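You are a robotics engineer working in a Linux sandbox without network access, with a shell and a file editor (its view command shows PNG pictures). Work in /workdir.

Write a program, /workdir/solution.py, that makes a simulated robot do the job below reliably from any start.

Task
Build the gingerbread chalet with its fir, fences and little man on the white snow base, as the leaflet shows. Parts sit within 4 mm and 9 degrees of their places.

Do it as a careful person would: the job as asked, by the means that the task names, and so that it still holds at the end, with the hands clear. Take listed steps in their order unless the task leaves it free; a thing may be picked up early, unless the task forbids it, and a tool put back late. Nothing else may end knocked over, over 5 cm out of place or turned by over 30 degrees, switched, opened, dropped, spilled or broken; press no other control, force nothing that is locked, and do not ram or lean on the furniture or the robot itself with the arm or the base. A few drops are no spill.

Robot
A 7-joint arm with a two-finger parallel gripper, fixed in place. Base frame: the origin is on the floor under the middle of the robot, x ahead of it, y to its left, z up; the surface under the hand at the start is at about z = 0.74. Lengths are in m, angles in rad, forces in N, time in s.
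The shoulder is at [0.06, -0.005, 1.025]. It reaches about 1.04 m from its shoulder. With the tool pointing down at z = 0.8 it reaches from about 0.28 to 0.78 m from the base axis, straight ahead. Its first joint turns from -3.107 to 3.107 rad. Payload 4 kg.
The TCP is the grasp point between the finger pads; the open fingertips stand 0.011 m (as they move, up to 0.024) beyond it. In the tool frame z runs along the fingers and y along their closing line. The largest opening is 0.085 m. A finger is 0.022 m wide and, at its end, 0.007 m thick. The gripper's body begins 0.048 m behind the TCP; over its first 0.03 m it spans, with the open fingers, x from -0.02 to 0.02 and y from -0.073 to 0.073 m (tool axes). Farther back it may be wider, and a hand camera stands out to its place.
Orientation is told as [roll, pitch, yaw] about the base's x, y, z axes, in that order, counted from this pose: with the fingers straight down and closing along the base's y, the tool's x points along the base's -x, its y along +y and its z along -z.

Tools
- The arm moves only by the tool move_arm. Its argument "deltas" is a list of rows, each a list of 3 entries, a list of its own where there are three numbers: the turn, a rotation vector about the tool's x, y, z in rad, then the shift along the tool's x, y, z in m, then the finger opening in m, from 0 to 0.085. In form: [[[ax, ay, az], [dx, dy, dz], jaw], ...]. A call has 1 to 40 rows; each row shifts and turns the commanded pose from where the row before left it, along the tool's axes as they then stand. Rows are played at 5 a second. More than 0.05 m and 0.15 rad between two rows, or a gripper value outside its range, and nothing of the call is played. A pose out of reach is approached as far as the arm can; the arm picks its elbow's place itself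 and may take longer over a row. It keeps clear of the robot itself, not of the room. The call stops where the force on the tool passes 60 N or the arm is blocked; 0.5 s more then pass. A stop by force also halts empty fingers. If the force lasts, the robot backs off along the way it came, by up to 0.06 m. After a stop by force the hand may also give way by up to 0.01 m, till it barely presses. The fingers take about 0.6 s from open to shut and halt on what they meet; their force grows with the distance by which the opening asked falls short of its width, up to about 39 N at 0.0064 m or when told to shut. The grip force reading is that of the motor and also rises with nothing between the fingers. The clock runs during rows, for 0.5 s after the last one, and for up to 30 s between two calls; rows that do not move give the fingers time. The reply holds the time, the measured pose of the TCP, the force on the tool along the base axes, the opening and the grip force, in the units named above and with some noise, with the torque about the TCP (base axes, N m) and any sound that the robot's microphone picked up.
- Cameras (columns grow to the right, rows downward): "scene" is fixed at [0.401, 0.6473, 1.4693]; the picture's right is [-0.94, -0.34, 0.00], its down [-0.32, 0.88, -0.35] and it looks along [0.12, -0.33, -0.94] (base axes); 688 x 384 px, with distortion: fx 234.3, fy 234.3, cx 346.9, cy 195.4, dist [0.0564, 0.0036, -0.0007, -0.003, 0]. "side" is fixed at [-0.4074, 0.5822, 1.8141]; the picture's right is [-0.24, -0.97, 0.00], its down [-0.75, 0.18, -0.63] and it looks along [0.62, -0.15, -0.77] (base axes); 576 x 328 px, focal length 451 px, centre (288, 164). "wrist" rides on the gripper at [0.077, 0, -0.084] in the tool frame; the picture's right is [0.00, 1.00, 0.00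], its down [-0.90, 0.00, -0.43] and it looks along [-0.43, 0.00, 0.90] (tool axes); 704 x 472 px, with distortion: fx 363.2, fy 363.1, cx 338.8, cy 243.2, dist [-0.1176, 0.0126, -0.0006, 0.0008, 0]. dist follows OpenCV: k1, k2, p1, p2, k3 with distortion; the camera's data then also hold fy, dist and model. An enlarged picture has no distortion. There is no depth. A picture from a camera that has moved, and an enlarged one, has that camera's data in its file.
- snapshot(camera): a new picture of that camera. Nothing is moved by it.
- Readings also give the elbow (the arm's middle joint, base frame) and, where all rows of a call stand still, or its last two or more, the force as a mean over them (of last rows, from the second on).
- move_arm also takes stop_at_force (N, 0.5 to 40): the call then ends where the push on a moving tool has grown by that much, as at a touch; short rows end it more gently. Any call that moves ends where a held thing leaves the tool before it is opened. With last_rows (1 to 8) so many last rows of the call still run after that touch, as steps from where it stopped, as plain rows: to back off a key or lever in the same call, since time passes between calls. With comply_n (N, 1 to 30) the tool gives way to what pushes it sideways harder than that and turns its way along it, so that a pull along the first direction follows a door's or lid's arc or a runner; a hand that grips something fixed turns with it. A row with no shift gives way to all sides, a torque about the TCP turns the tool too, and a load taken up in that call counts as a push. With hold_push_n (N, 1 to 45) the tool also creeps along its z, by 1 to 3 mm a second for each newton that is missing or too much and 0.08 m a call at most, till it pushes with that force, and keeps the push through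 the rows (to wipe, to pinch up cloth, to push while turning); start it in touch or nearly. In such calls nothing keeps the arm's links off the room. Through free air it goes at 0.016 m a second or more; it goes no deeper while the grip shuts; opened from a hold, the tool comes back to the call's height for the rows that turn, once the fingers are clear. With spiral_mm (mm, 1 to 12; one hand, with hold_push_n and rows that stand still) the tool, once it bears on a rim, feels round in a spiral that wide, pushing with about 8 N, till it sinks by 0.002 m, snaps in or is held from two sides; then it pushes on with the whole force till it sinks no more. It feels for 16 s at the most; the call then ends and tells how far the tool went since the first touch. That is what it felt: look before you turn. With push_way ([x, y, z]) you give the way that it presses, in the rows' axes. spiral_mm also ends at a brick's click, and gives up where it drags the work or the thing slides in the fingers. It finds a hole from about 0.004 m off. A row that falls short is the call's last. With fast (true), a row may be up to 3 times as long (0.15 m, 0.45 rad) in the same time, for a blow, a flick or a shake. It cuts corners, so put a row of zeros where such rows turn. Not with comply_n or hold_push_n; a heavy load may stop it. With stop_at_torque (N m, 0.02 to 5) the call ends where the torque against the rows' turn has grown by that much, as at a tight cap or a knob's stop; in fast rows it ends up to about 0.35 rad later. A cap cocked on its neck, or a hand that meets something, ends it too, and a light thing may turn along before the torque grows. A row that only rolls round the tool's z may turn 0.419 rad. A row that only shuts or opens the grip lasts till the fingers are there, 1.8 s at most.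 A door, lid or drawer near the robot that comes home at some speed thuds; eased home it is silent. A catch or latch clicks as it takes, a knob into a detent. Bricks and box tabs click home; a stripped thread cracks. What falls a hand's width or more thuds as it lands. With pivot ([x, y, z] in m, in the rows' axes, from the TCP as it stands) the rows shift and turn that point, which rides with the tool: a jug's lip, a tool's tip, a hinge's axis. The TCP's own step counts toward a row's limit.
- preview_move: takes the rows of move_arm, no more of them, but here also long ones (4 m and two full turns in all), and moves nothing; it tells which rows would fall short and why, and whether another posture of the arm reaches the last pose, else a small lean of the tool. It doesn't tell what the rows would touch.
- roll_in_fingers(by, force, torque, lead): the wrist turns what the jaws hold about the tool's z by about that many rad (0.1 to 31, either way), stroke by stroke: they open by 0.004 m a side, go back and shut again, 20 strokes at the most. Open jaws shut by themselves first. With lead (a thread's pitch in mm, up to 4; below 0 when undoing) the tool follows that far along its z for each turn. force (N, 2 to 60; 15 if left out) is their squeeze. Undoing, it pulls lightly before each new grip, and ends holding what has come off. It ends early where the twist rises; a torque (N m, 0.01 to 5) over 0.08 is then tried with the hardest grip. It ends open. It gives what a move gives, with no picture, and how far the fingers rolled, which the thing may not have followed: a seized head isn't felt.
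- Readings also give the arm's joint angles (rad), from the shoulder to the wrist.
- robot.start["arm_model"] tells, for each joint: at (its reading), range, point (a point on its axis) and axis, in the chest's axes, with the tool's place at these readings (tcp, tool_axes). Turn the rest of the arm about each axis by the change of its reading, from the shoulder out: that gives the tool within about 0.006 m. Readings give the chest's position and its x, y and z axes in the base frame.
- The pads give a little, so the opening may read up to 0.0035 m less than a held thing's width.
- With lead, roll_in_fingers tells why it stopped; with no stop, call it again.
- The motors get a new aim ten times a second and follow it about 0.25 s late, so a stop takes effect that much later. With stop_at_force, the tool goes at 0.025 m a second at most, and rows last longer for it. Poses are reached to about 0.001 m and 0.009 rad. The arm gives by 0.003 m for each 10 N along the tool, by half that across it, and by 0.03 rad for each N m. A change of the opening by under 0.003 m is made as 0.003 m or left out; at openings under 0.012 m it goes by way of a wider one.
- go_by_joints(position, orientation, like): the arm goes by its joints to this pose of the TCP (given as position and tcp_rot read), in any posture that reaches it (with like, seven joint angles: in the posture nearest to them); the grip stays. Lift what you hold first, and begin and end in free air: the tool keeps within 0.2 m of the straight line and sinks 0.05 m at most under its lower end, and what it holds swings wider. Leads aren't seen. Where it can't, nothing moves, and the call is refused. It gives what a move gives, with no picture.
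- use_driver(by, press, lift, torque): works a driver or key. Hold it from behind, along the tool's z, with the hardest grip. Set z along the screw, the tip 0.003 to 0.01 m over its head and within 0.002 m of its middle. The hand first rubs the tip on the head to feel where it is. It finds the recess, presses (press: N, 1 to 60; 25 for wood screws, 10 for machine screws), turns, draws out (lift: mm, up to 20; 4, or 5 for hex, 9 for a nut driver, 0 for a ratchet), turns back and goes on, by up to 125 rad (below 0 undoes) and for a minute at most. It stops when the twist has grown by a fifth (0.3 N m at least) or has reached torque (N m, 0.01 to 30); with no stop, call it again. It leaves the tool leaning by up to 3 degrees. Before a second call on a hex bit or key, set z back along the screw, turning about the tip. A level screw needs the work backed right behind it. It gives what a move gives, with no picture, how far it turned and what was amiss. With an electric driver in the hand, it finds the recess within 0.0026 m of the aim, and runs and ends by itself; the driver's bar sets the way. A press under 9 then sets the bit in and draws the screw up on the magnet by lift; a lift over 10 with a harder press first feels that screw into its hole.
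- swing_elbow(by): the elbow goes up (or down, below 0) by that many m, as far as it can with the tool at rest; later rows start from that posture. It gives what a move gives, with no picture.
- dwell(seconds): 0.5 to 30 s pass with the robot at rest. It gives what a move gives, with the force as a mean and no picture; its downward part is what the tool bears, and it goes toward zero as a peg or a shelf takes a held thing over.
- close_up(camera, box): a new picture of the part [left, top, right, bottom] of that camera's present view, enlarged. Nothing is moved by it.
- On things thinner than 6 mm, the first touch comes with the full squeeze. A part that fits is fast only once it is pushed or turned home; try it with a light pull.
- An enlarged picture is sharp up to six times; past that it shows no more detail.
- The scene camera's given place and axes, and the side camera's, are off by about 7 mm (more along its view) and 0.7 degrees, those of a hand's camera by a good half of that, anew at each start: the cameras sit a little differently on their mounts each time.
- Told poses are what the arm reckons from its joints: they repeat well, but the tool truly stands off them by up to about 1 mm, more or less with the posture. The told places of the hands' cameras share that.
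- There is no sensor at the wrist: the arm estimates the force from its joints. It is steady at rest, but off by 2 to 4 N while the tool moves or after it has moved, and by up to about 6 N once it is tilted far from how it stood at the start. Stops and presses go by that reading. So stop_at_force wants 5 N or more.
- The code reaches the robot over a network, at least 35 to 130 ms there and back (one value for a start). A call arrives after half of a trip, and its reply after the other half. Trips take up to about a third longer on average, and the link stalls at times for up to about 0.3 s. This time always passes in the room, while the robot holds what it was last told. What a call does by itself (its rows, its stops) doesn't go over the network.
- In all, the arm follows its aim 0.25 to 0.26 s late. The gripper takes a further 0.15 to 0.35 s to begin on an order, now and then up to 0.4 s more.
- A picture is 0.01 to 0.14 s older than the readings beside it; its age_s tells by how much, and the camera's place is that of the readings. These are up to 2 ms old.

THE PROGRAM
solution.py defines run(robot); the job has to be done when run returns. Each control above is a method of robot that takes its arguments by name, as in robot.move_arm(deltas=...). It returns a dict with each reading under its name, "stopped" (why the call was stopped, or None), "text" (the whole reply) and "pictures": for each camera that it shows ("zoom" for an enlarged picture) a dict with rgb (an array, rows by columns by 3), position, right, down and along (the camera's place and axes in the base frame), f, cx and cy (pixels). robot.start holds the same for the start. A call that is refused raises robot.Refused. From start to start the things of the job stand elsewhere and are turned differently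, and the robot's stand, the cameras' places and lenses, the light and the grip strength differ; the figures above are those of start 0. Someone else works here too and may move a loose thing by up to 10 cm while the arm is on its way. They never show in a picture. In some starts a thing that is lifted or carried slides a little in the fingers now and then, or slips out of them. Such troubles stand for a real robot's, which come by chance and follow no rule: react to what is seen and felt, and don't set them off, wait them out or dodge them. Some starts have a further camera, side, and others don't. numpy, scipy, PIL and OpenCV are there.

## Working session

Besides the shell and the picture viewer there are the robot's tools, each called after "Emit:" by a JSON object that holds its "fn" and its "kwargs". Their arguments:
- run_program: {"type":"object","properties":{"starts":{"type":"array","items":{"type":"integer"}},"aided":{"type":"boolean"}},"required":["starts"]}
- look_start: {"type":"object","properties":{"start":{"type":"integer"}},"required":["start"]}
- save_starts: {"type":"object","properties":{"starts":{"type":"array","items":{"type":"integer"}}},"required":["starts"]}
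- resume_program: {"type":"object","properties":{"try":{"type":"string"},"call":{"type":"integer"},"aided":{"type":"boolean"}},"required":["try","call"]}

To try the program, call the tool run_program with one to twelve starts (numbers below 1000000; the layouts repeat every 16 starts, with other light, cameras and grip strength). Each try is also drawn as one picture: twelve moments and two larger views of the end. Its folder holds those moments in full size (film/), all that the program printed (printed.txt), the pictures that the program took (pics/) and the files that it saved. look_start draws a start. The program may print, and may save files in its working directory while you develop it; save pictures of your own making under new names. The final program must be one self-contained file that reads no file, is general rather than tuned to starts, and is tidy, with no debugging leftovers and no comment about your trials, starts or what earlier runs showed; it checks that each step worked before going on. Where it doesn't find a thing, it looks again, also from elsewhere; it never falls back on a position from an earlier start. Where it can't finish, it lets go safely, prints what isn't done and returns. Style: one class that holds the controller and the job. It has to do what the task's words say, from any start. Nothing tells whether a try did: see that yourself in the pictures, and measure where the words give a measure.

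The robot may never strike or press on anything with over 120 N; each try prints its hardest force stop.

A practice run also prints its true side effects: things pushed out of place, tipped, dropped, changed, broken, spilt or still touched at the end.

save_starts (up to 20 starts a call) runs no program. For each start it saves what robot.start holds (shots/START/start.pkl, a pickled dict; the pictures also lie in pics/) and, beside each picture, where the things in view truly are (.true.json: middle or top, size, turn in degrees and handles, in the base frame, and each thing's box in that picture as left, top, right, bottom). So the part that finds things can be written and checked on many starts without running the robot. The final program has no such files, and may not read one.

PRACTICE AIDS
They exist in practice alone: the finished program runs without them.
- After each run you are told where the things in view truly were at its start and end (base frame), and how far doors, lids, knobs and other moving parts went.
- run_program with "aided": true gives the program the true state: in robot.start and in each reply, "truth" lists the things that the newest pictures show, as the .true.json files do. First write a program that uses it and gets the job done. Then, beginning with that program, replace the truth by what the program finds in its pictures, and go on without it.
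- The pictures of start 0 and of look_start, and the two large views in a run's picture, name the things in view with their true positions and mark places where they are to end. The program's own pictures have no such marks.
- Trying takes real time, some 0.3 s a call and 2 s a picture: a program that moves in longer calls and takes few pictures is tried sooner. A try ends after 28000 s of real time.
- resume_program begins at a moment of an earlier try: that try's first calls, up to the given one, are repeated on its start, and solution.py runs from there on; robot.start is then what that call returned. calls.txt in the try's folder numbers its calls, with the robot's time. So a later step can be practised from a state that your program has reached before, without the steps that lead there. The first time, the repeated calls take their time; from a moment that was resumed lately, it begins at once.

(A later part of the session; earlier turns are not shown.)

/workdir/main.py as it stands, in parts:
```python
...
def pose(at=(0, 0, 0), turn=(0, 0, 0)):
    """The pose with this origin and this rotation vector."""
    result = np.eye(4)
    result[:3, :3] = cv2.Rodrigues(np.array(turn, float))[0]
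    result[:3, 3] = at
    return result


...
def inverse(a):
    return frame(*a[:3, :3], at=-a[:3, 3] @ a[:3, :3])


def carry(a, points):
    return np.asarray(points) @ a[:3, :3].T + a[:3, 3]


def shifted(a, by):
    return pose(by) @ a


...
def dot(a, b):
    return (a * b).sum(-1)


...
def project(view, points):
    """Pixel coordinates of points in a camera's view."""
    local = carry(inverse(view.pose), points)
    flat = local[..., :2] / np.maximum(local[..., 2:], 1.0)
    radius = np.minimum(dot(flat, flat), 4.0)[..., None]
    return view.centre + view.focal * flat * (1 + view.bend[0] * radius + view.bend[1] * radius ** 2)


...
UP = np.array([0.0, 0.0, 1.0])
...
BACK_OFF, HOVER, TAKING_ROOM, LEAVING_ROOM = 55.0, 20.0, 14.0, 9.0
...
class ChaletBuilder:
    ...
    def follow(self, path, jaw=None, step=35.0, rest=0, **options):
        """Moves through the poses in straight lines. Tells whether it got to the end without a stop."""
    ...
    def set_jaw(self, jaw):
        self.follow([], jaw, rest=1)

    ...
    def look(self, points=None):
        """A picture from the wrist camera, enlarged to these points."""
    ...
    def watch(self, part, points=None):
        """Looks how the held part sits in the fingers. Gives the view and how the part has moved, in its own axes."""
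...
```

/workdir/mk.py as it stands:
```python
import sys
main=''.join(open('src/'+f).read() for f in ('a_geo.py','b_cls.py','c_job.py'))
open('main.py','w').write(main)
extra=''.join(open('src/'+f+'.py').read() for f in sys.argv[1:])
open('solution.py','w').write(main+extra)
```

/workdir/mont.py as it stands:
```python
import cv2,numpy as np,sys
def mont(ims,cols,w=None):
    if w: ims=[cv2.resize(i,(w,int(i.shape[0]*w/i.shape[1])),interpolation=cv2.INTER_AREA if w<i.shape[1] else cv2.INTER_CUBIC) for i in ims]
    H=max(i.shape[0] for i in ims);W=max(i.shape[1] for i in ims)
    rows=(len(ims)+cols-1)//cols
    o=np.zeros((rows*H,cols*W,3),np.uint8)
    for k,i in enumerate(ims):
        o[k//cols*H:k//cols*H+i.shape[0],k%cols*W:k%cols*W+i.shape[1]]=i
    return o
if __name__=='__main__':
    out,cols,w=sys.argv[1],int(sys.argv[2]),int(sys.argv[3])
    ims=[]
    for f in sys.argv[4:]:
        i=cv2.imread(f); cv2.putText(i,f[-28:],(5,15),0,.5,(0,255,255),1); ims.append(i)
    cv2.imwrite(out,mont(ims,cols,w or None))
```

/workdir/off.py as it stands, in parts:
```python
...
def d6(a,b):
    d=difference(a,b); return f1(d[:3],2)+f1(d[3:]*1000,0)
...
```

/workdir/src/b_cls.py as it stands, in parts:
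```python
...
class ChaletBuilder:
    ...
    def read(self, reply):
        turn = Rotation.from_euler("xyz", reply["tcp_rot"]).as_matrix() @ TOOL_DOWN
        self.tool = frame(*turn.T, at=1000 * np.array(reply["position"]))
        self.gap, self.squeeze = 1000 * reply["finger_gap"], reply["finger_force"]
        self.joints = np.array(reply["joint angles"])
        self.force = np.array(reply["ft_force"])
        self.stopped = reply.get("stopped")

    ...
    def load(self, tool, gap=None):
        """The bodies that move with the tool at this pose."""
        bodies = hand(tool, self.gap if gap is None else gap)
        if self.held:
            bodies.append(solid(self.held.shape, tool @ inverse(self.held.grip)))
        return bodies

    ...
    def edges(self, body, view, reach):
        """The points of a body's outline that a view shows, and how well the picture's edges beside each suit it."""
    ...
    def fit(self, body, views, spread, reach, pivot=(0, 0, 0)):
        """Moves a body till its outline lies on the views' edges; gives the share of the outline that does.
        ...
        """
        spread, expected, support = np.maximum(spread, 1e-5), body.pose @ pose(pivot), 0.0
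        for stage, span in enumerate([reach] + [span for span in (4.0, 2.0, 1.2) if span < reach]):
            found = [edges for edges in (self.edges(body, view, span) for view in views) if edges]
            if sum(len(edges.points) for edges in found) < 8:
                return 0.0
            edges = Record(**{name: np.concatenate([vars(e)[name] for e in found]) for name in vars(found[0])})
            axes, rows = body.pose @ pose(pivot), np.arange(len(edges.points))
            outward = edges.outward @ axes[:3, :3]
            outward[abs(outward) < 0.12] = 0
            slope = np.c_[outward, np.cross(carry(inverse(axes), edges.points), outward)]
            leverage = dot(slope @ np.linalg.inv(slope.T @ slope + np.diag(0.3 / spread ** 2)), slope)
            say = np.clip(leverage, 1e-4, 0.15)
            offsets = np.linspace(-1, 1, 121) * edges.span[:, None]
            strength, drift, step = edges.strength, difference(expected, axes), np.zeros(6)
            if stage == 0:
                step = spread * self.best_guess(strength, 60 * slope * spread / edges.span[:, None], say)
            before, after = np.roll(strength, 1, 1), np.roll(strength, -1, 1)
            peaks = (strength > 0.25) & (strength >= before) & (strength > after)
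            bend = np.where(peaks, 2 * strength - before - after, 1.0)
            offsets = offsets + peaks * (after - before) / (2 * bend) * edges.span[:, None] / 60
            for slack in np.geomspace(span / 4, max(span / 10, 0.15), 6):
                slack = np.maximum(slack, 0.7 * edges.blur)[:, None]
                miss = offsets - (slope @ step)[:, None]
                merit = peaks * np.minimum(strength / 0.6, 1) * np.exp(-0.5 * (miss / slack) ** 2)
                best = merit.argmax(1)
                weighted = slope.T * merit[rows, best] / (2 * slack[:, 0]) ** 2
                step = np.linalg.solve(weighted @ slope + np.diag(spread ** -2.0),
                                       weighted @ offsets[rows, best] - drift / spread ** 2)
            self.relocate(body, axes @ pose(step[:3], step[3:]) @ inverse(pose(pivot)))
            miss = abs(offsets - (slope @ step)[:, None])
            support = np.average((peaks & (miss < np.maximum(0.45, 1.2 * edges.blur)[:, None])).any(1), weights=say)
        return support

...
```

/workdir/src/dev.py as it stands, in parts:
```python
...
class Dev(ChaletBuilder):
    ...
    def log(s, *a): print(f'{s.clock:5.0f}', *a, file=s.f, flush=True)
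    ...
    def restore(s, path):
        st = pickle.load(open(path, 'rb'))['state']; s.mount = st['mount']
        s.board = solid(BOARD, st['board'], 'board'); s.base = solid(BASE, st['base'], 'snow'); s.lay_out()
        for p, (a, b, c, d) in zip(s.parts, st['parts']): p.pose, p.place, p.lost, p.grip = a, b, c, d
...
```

View /workdir/v/a.jpg

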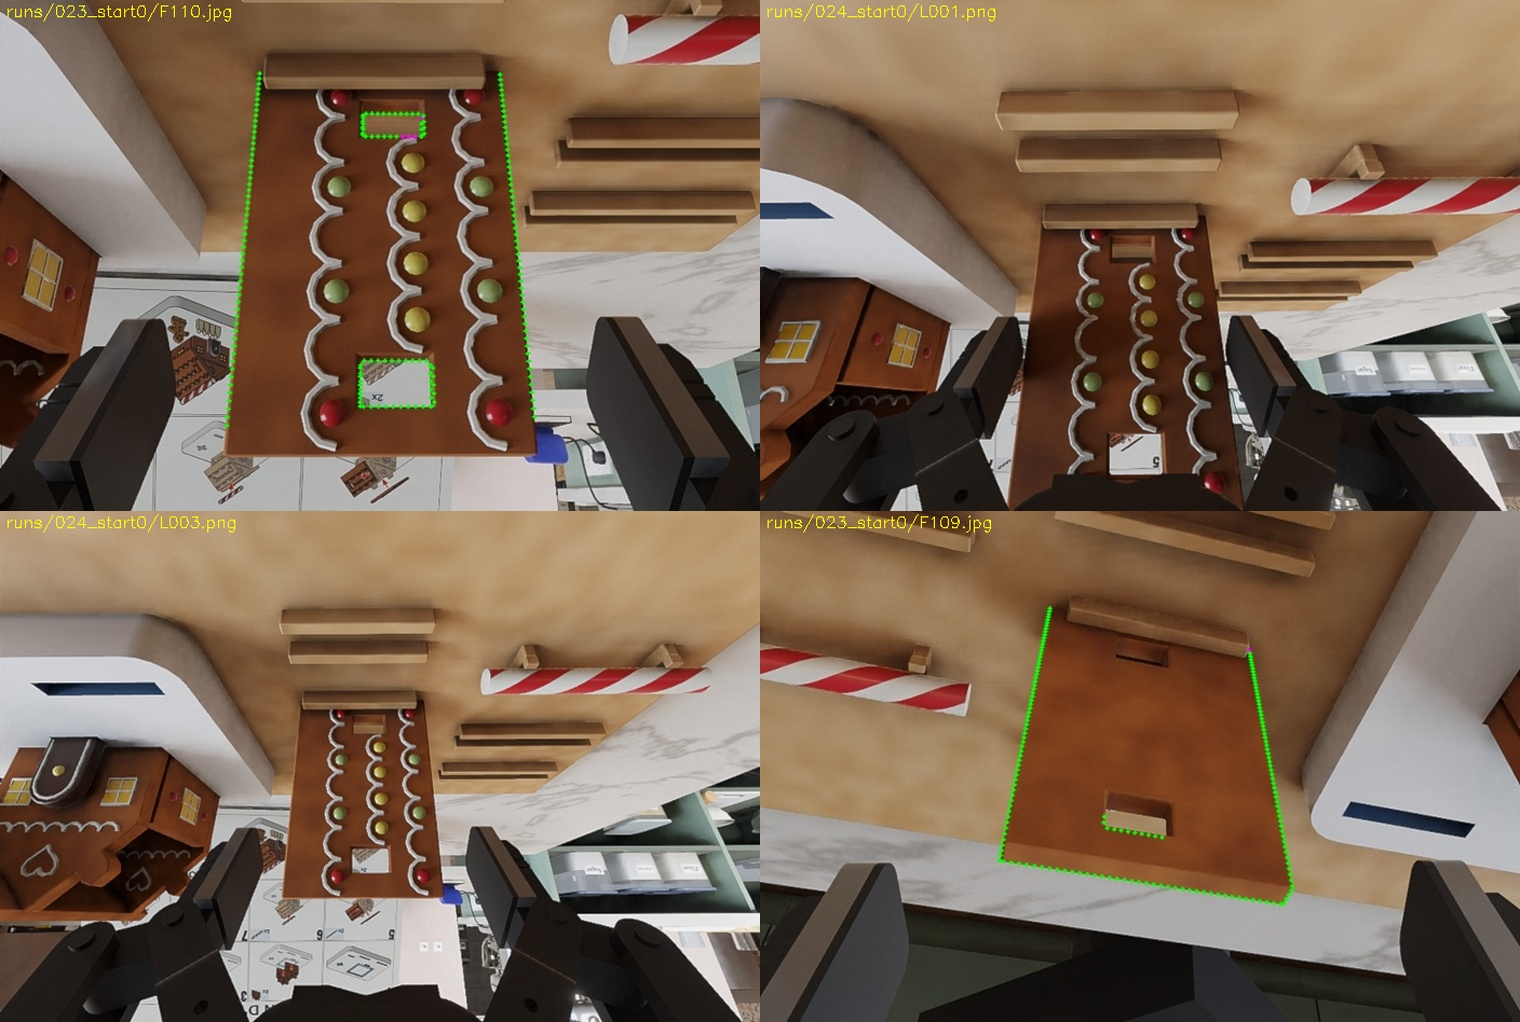

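```bash
cd /workdir && cat > src/exp2.py <<'EOF'

def run(robot):
    c = Dev(robot); c.restore('/workdir/runs/023_start0/F110.pk'); part = c.parts[6]
    c.adrift = False
    for under in (1.4, 1.7, 2.0, 2.3, 2.6, 3.0, 3.5, 4.0):
        seen = []
        for k in range(5):
            c.set_jaw(83)
            c.set_jaw(78 - under); a = f'{c.gap:.1f}/{c.squeeze:.1f}'; hard = c.squeeze > 8
            c.follow([], rest=3); seen.append(a + f'>{c.gap:.1f}/{c.squeeze:.1f}')
            hard = hard or c.squeeze > 8
            if hard: break
        print(under, *seen)
        if hard: break
    c.look(); c.follow([shifted(c.aim, 30 * UP)], step=6, rest=30); print(c.gap, c.squeeze); c.look()
    c.follow([shifted(c.aim, -30 * UP)], step=6); c.set_jaw(85); c.follow([c.aim @ pose((0, 0, -BACK_OFF))], step=12); c.look()
EOF
python3 mk.py dev exp2
```

```text
(no output)
```

Emit:
{"fn": "resume_program", "kwargs": {"try": "023_start0", "call": 448}}

```text
start 0: the program ran to its end; ended at 806 s after 50 calls; force stops 0; side effects: none; picture: runs/025_start0/film.png
truly, at the start (base frame, m): snow base middle [0.442, 0.343, 0.765], turned -45.0 degrees; gingerbread gable middle [0.322, 0.506, 0.805], turned -45.0 degrees; gingerbread wall middle [0.244, 0.428, 0.781], turned -45.0 degrees; gingerbread roof middle [0.223, 0.576, 0.791], turned -45.0 degrees; white chocolate fence middle [0.619, 0.095, 0.772], turned -45.0 degrees; gingerbread gable middle [0.361, 0.544, 0.805], turned -45.0 degrees; gingerbread wall middle [0.283, 0.467, 0.781], turned -45.0 degrees; gingerbread roof middle [0.265, 0.619, 0.791], turned -45.0 degrees; white chocolate fence middle [0.658, 0.134, 0.772], turned -45.0 degrees; candy stick middle [0.173, 0.527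, 0.766], turned -116.0 degrees; chocolate door middle [0.697, 0.173, 0.779], turned -45.0 degrees; fir half with a split top middle [0.594, 0.233, 0.79], turned -45.0 degrees; fir half with a split foot middle [0.633, 0.272, 0.799], turned -45.0 degrees; gingerbread man middle [0.534, 0.173, 0.787], turned -45.0 degrees; chalet board middle [0.435, 0.336, 0.752], turned -45.0 degrees
truly, at the end (base frame, m): snow base middle [0.442, 0.343, 0.765], turned -45.0 degrees; gingerbread gable middle [0.471, 0.414, 0.819], turned -45.0 degrees; gingerbread wall middle [0.47, 0.357, 0.795], turned -135.0 degrees; gingerbread roof middle [0.465, 0.364, 0.847], turned 45.0 degrees; white chocolate fence middle [0.619, 0.095, 0.772], turned -45.0 degrees; gingerbread gable middle [0.414, 0.357, 0.819], turned 135.0 degrees; gingerbread wall middle [0.414, 0.414, 0.795], turned -135.0 degrees; gingerbread roof middle [0.266, 0.453, 0.807], turned -135.0 degrees; white chocolate fence middle [0.658, 0.134, 0.772], turned -45.0 degrees; candy stick middle [0.173, 0.527, 0.766], turned -132.0 degrees; chocolate door middle [0.404, 0.348, 0.793], turned -45.0 degrees; fir half with a split top middle [0.594, 0.233, 0.79], turned -45.0 degrees; fir half with a split foot middle [0.633, 0.272, 0.799], turned -45.0 degrees; gingerbread man middle [0.534, 0.173, 0.787], turned -45.0 degrees; chalet board middle [0.435, 0.336, 0.752], turned -45.0 degrees; chalet leaflet middle [0.624, 0.587, 0.873], turned -51.0 degrees
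resumed keys ['arm_model', 'chest axes', 'chest position', 'clock', 'elbow', 'finger_force', 'finger_gap', 'ft_force', 'joint angles', "joints allow a turn about the tool's z of", 'pictures', 'position', 'stopped', 'tcp_rot', 'text', 'wrist_torque']
1.4 77.5/0.9>77.5/1.1 77.3/2.0>77.3/2.7 77.3/0.9>77.5/1.2 77.5/0.7>77.5/0.8 77.3/1.5>77.3/2.2
1.7 75.9/4.5>75.9/4.8 77.3/1.8>77.3/1.4 76.8/2.3>76.8/2.5 77.3/1.2>77.3/1.1 75.9/4.0>75.9/4.4
2.0 76.8/2.8>76.8/3.1 75.7/5.0>75.7/5.5 78.9/0.1>76.8/2.2 72.9/24.6>79.1/0.1
76.8 2.0
```

```bash
cd /workdir && python3 mont.py v/a.jpg 3 520 runs/025_start0/L00{1,2,3}.png; cat runs/025_start0/log.txt | cut -c1-200 | tail
```

```text
  790 TEXT stopped in row 1: the held thing left the tool; the commanded pose is now the measured one | None []
  790  mv c38 False [275.6 461.4 816.6] err  F [1.1 0.3 -1.9] gap 78.9 0.1 {}
  794 TEXT stopped in row 3: the held thing left the tool; the commanded pose is now the measured one | None []
  794  mv c42 False [275.4 461.2 816.3] err  F [0.9 1.9 -1.8] gap 79.1 0.1 {}
```

View /workdir/v/a.jpg

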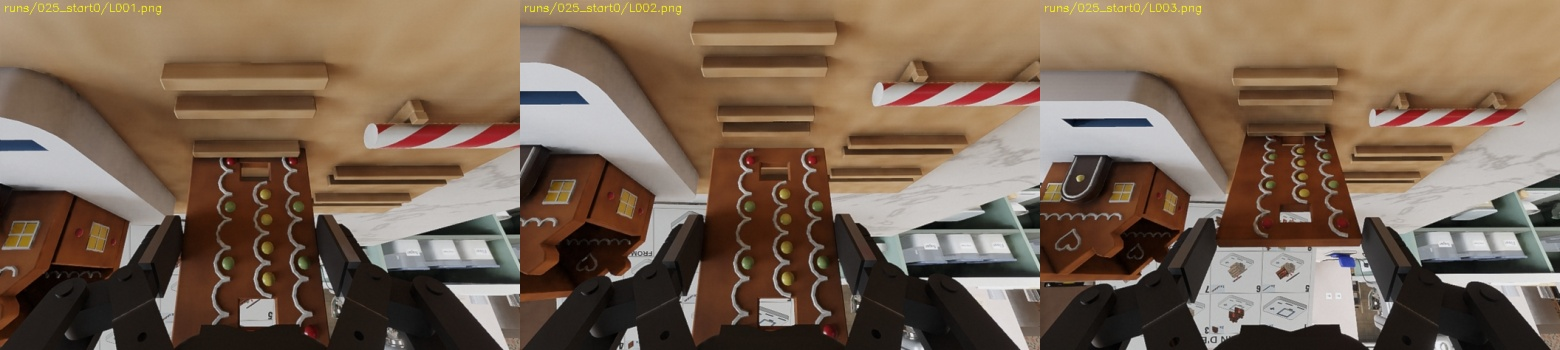

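```bash
cd /workdir && python3 - <<'EOF'
s=open('src/b_cls.py').read()
old=s[s.index("            outward = edges.outward @ axes[:3, :3]\n"):s.index("            say = np.clip(leverage")]
new='''            outward, arms = edges.outward @ axes[:3, :3], carry(inverse(axes), edges.points)
            slope, telling = (np.c_[way, np.cross(arms, way)] for way in (outward, outward * (abs(outward) > 0.3)))
            leverage = dot(telling @ np.linalg.inv(telling.T @ telling + np.diag(0.3 / spread ** 2)), telling)
'''
s=s.replace(old,new)
s=s.replace("weighted = slope.T * merit[rows, best]","weighted = telling.T * merit[rows, best]")
open('src/b_cls.py','w').write(s)
EOF
python3 mk.py dev && cat > t9.py <<'EOF'
from off import *
import re
run=sys.argv[1]; only=sys.argv[2:] 
first=None; lastL=None
rng=np.random.default_rng(1); tot=bad=0
for line in open(f'runs/{run}/log.txt'):
    if 'PICK c' in line: first=None
    m=re.search(r'fit(\d+) L\[(\d+)\] (\w+)\*',line)
    if not m or m[2]==lastL or (only and m[3] not in only): continue
    lastL=m[2]
    c,b,views,d=load(run,int(m[1])); v=views[0]
    if first is None: first=b.grip
    c.tool=v.tool; c.look=lambda p=None: v
    b.grip=first; _,mo=c.watch(b); res=[]
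    ref=b.grip
    for k in range(3):
        closing=np.argmax(abs(first[:3,1])); 
        sh=rng.normal(size=3)*2; sh[closing]=0; tu=np.zeros(3); tu[closing]=rng.normal()*.04
        if k==0: sh=np.array([0,3.,0]); tu*=0
        if closing==1 and k==0: sh=np.array([0,0,3.])
        piv=pose(first[:3,3]); b.grip=piv@pose(sh,tu)@inverse(piv)@first; g0=b.grip
        c.watch(b); cs=b.shape.corners
        e0=np.linalg.norm(carry(ref@inverse(g0),cs)-cs,axis=1).max(); e1=np.linalg.norm(carry(ref@inverse(b.grip),cs)-cs,axis=1).max()
        res.append(f'{e0:.1f}>{e1:.1f}'); tot+=1; bad+=e1>1.5
    print(m[1],m[3],d6(np.eye(4),mo),*res)
print(bad,tot)
EOF
time python3 t9.py 023_start0
```

```text
2 gable [0.15 0.10 0.05][1 2 1] 3.1>2.5 4.5>0.7 3.3>0.2
4 gable [0.36 0.02 0.05][1 1 3] 3.2>3.3 1.0>0.7 4.6>0.8
6 gable [-1.58 0.74 0.16][-0 3 -14] 4.6>4.1 6.3>1.0 5.5>5.2
7 gable [-1.38 0.60 0.19][-1 1 -12] 4.4>4.0 7.7>0.5 4.0>0.2
9 gable [-2.70 0.90 -0.13][2 2 -26] 5.7>4.4 5.8>5.3 3.3>1.8
10 gable [-1.82 -1.15 -0.16][2 2 -11] 3.0>3.4 3.2>3.8 6.4>5.7
11 gable [1.39 0.88 -0.08][1 2 8] 4.5>9.8 2.7>1.4 3.5>3.8
13 gable [1.42 0.91 0.02][-0 2 9] 4.5>12.8 4.2>9.6 7.6>7.1
15 gable [1.40 0.90 0.14][-2 2 8] 4.5>3.6 4.9>2.6 4.8>4.9
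16 gable [1.86 1.19 0.52][-7 2 11] 5.1>3.6 3.8>2.1 4.8>2.2
18 gable [-11.80 0.45 -0.09][-2 -1 -102] 14.1>3.3 7.2>4.9 12.6>2.5
20 gable [2.20 1.10 0.34][-4 2 16] 5.3>16.3 3.2>1.4 4.8>4.4
22 gable [2.42 1.12 0.39][-7 3 19] 5.6>3.1 2.0>1.9 7.3>20.9
24 gable [2.38 1.24 0.50][-6 2 17] 5.6>16.3 5.4>15.6 5.9>15.4
25 gable [1.14 0.75 -0.15][2 3 7] 4.2>2.4 4.9>2.3 6.2>6.4
26 gable [0.12 0.47 -0.26][4 -1 -3] 3.7>3.6 2.9>3.0 3.8>3.8
30 gable [-0.42 0.26 0.09][0 2 -5] 3.5>2.6 3.4>3.0 6.6>6.3
32 gable [-0.28 0.26 0.12][-0 1 -3] 3.4>3.6 4.8>3.0 5.7>3.7
34 gable [-2.72 1.13 -0.06][1 3 -27] 6.0>4.7 5.6>0.9 2.3>1.4
35 gable [-3.21 -2.01 -0.15][3 1 -19] 3.7>3.3 7.2>4.5 10.6>9.6
37 gable [-7.69 0.05 -0.21][3 1 -66] 9.7>0.8 3.7>3.1 9.3>0.8
39 gable [0.93 0.59 -0.04][1 2 6] 4.0>4.4 1.8>13.0 5.6>5.5
41 gable [0.88 0.56 0.15][-2 2 5] 3.9>4.0 4.4>4.0 10.2>9.6
42 gable [0.86 0.55 0.12][-1 2 5] 3.9>3.9 4.5>3.4 4.1>4.0
45 gable [0.81 1.14 0.02][0 3 2] 4.3>4.7 3.9>0.6 3.5>1.6
47 gable [1.76 0.82 -0.00][1 2 12] 4.7>4.4 2.2>0.5 9.4>1.8
49 gable [-1.21 1.62 -0.22][1 -0 -17] 5.5>1.0 4.0>3.8 3.2>0.8
50 gable [-1.17 1.56 -0.07][1 2 -16] 5.4>5.3 4.7>3.6 2.1>2.0
52 gable [1.27 0.82 0.08][-1 3 8] 4.4>3.6 3.7>3.9 3.3>3.9
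53 gable [1.26 0.81 0.13][-2 4 8] 4.4>4.3 3.0>1.5 2.9>2.9
57 wall [0.04 -0.09 0.28][-3 1 0] 3.0>1.6 4.7>2.6 4.6>3.4
60 wall [-0.04 0.28 0.28][-3 3 -0] 3.3>2.2 3.7>1.7 5.2>2.6
63 wall [0.34 -1.07 0.22][-2 2 4] 2.1>0.3 4.9>0.4 5.2>2.2
64 wall [0.20 -0.86 -0.21][1 0 2] 2.2>0.4 5.6>4.7 3.3>2.5
65 wall [-0.71 -0.51 0.03][0 0 -6] 2.8>2.8 3.8>3.8 2.4>2.5
66 wall [0.00 -0.00 0.02][0 2 -0] 3.0>3.0 1.7>1.7 1.7>1.7
69 wall [0.36 -0.51 0.30][-3 5 3] 2.7>2.7 2.4>2.3 4.4>4.8
72 wall [0.20 -0.43 0.31][-3 4 2] 2.7>2.8 4.6>5.5 1.6>0.4
75 wall [0.29 -0.45 -0.24][2 1 3] 2.7>2.8 5.5>1.5 1.1>0.3
77 wall [0.41 -0.60 0.38][-2 4 4] 2.6>0.3 4.9>1.0 1.1>1.1
78 wall [0.00 0.00 0.05][-0 4 -0] 3.0>3.0 8.0>8.1 1.9>2.4
79 wall [0.00 -0.00 0.05][0 2 -0] 3.0>3.0 4.5>4.5 7.7>7.7
82 door [-0.07 -0.06 -0.36][4 1 -0] 3.0>2.9 2.9>1.2 3.3>2.0
84 door [-0.06 -0.06 -0.35][3 0 -0] 3.0>2.9 7.0>3.7 3.2>2.4
86 door [0.00 0.00 -0.00][-0 -0 0] 3.0>3.0 3.2>3.2 5.1>5.1
88 door [-0.00 0.00 0.00][-0 0 -0] 3.0>3.0 3.7>3.7 3.2>3.2
95 roof [-0.58 0.00 -0.18][-0 -1 -6] 3.4>3.3 1.8>1.5 4.2>4.2
97 roof [-0.56 0.00 -0.17][-1 0 -5] 3.4>3.3 9.1>5.4 8.1>5.5
99 roof [-0.42 0.00 -0.17][-1 0 -4] 3.3>3.3 2.1>2.3 12.2>4.0
100 roof [-0.28 0.00 -0.13][-4 -2 -3] 3.2>3.3 4.6>3.2 8.5>3.3
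105 roof [-1.01 0.72 -0.22][1 2 -5] 4.1>3.5 5.7>4.4 8.2>6.8
106 roof [-0.76 0.47 -0.21][0 2 3] 3.8>3.8 3.4>2.2 4.8>5.1
107 roof [-0.83 0.55 -0.08][2 -0 -2] 3.8>3.9 8.3>5.0 7.2>5.6
108 roof [-0.80 0.53 -0.09][2 -0 -2] 3.8>3.8 4.6>4.0 8.3>8.3
118 candy [-0.07 0.03 0.12][-1 -1 -0] 3.1>3.2 2.3>2.7 7.5>6.3
121 candy [-0.05 -0.31 0.14][4 -0 -0] 2.9>3.1 3.8>2.2 5.1>3.4
124 candy [-0.05 -0.45 0.24][2 -0 -0] 2.7>3.1 3.6>2.1 5.4>2.9
130 lower_fir [1.08 -0.13 -0.14][1 1 9] 3.3>1.5 8.4>3.4 4.1>0.9
132 lower_fir [1.18 -0.05 -0.13][0 0 10] 3.4>1.4 5.4>1.1 2.3>0.6
134 lower_fir [1.24 -0.12 -0.27][3 1 10] 3.4>3.4 4.7>2.1 2.3>1.7
135 lower_fir [1.26 -0.06 -0.18][1 1 11] 3.5>1.4 3.6>0.8 3.7>3.7
138 upper_fir [0.62 -0.32 -0.21][1 0 2] 2.8>3.1 7.1>1.2 4.9>3.5
140 upper_fir [1.12 -0.22 -0.15][0 -0 7] 3.2>1.9 2.1>2.3 2.7>2.1
142 upper_fir [1.05 -0.24 -0.12][-0 -0 6] 3.1>1.9 4.0>0.7 6.9>8.0
143 upper_fir [1.51 0.27 -0.47][3 1 13] 3.9>2.3 8.4>1.7 9.8>2.0
144 upper_fir [1.41 -0.11 -0.15][1 0 10] 3.4>1.8 5.1>2.6 3.1>2.0
145 upper_fir [1.09 -0.19 -0.06][0 0 7] 3.2>1.9 4.2>3.6 8.0>0.2
148 fence [-0.10 -0.08 0.13][0 1 -1] 3.0>3.2 3.6>3.6 1.6>0.4
150 fence [-0.08 -0.11 0.18][-0 1 -1] 2.9>3.1 1.8>1.0 3.7>2.1
152 fence [0.12 0.12 0.37][-3 1 1] 3.2>2.7 4.7>4.7 2.1>2.0
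154 fence [0.32 0.30 0.42][-3 2 3] 3.4>2.7 4.6>4.4 5.1>4.8
157 fence [0.05 -0.59 0.40][10 2 -0] 2.6>1.5 4.6>5.2 1.6>0.4
159 fence [-0.08 -0.95 0.34][22 2 -2] 2.5>0.7 5.7>0.5 3.6>1.2
161 fence [-0.19 -0.20 1.55][-21 2 -3] 3.4>1.3 2.4>1.5 4.7>5.4
163 fence [-0.05 0.38 0.80][-3 3 -2] 3.6>1.3 5.0>1.9 5.7>4.3
166 man [0.26 0.47 0.25][-4 1 8] 3.7>3.8 4.6>0.4 5.6>0.5
168 man [0.37 0.45 -0.14][1 1 9] 3.7>3.8 3.6>3.6 2.6>2.8
170 man [-0.31 0.33 -0.15][1 0 0] 3.4>2.2 1.2>0.7 5.2>5.3
171 man [-0.30 0.33 -0.23][2 0 0] 3.4>2.2 1.5>1.3 3.9>4.0
188 237
real	0m19.446s
user	0m32.803s
sys	0m0.219s
```

```bash
cd /workdir && cat > t10.py <<'EOF'
from off import *
run=sys.argv[1]; ims=[]
for n in map(int,sys.argv[2:]):
    c,b,views,d=load(run,n); v=views[0]
    p=project(v,carry(b.pose,b.shape.corners)); lo=np.clip(p.min(0)-25,0,v.size).astype(int); hi=np.clip(p.max(0)+25,0,v.size).astype(int)
    im=v.rgb[lo[1]:hi[1],lo[0]:hi[0],::-1]; k=700/im.shape[0]; im=cv2.resize(im,None,fx=k,fy=k,interpolation=cv2.INTER_CUBIC)[:700]
    if im.shape[1]>330: m=im.shape[1]//2; im=im[:,m-165:m+165]
    im=np.ascontiguousarray(im); cv2.putText(im,str(n),(3,20),0,.7,(0,255,255),2); ims.append(np.pad(im,((0,700-im.shape[0]),(0,3),(0,0))))
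cv2.imwrite('v/a.jpg',np.hstack(ims))
EOF
python3 t10.py 023_start0 18 57 66 95 105 118 130 138 148 157 166
```

```text
(no output)
```

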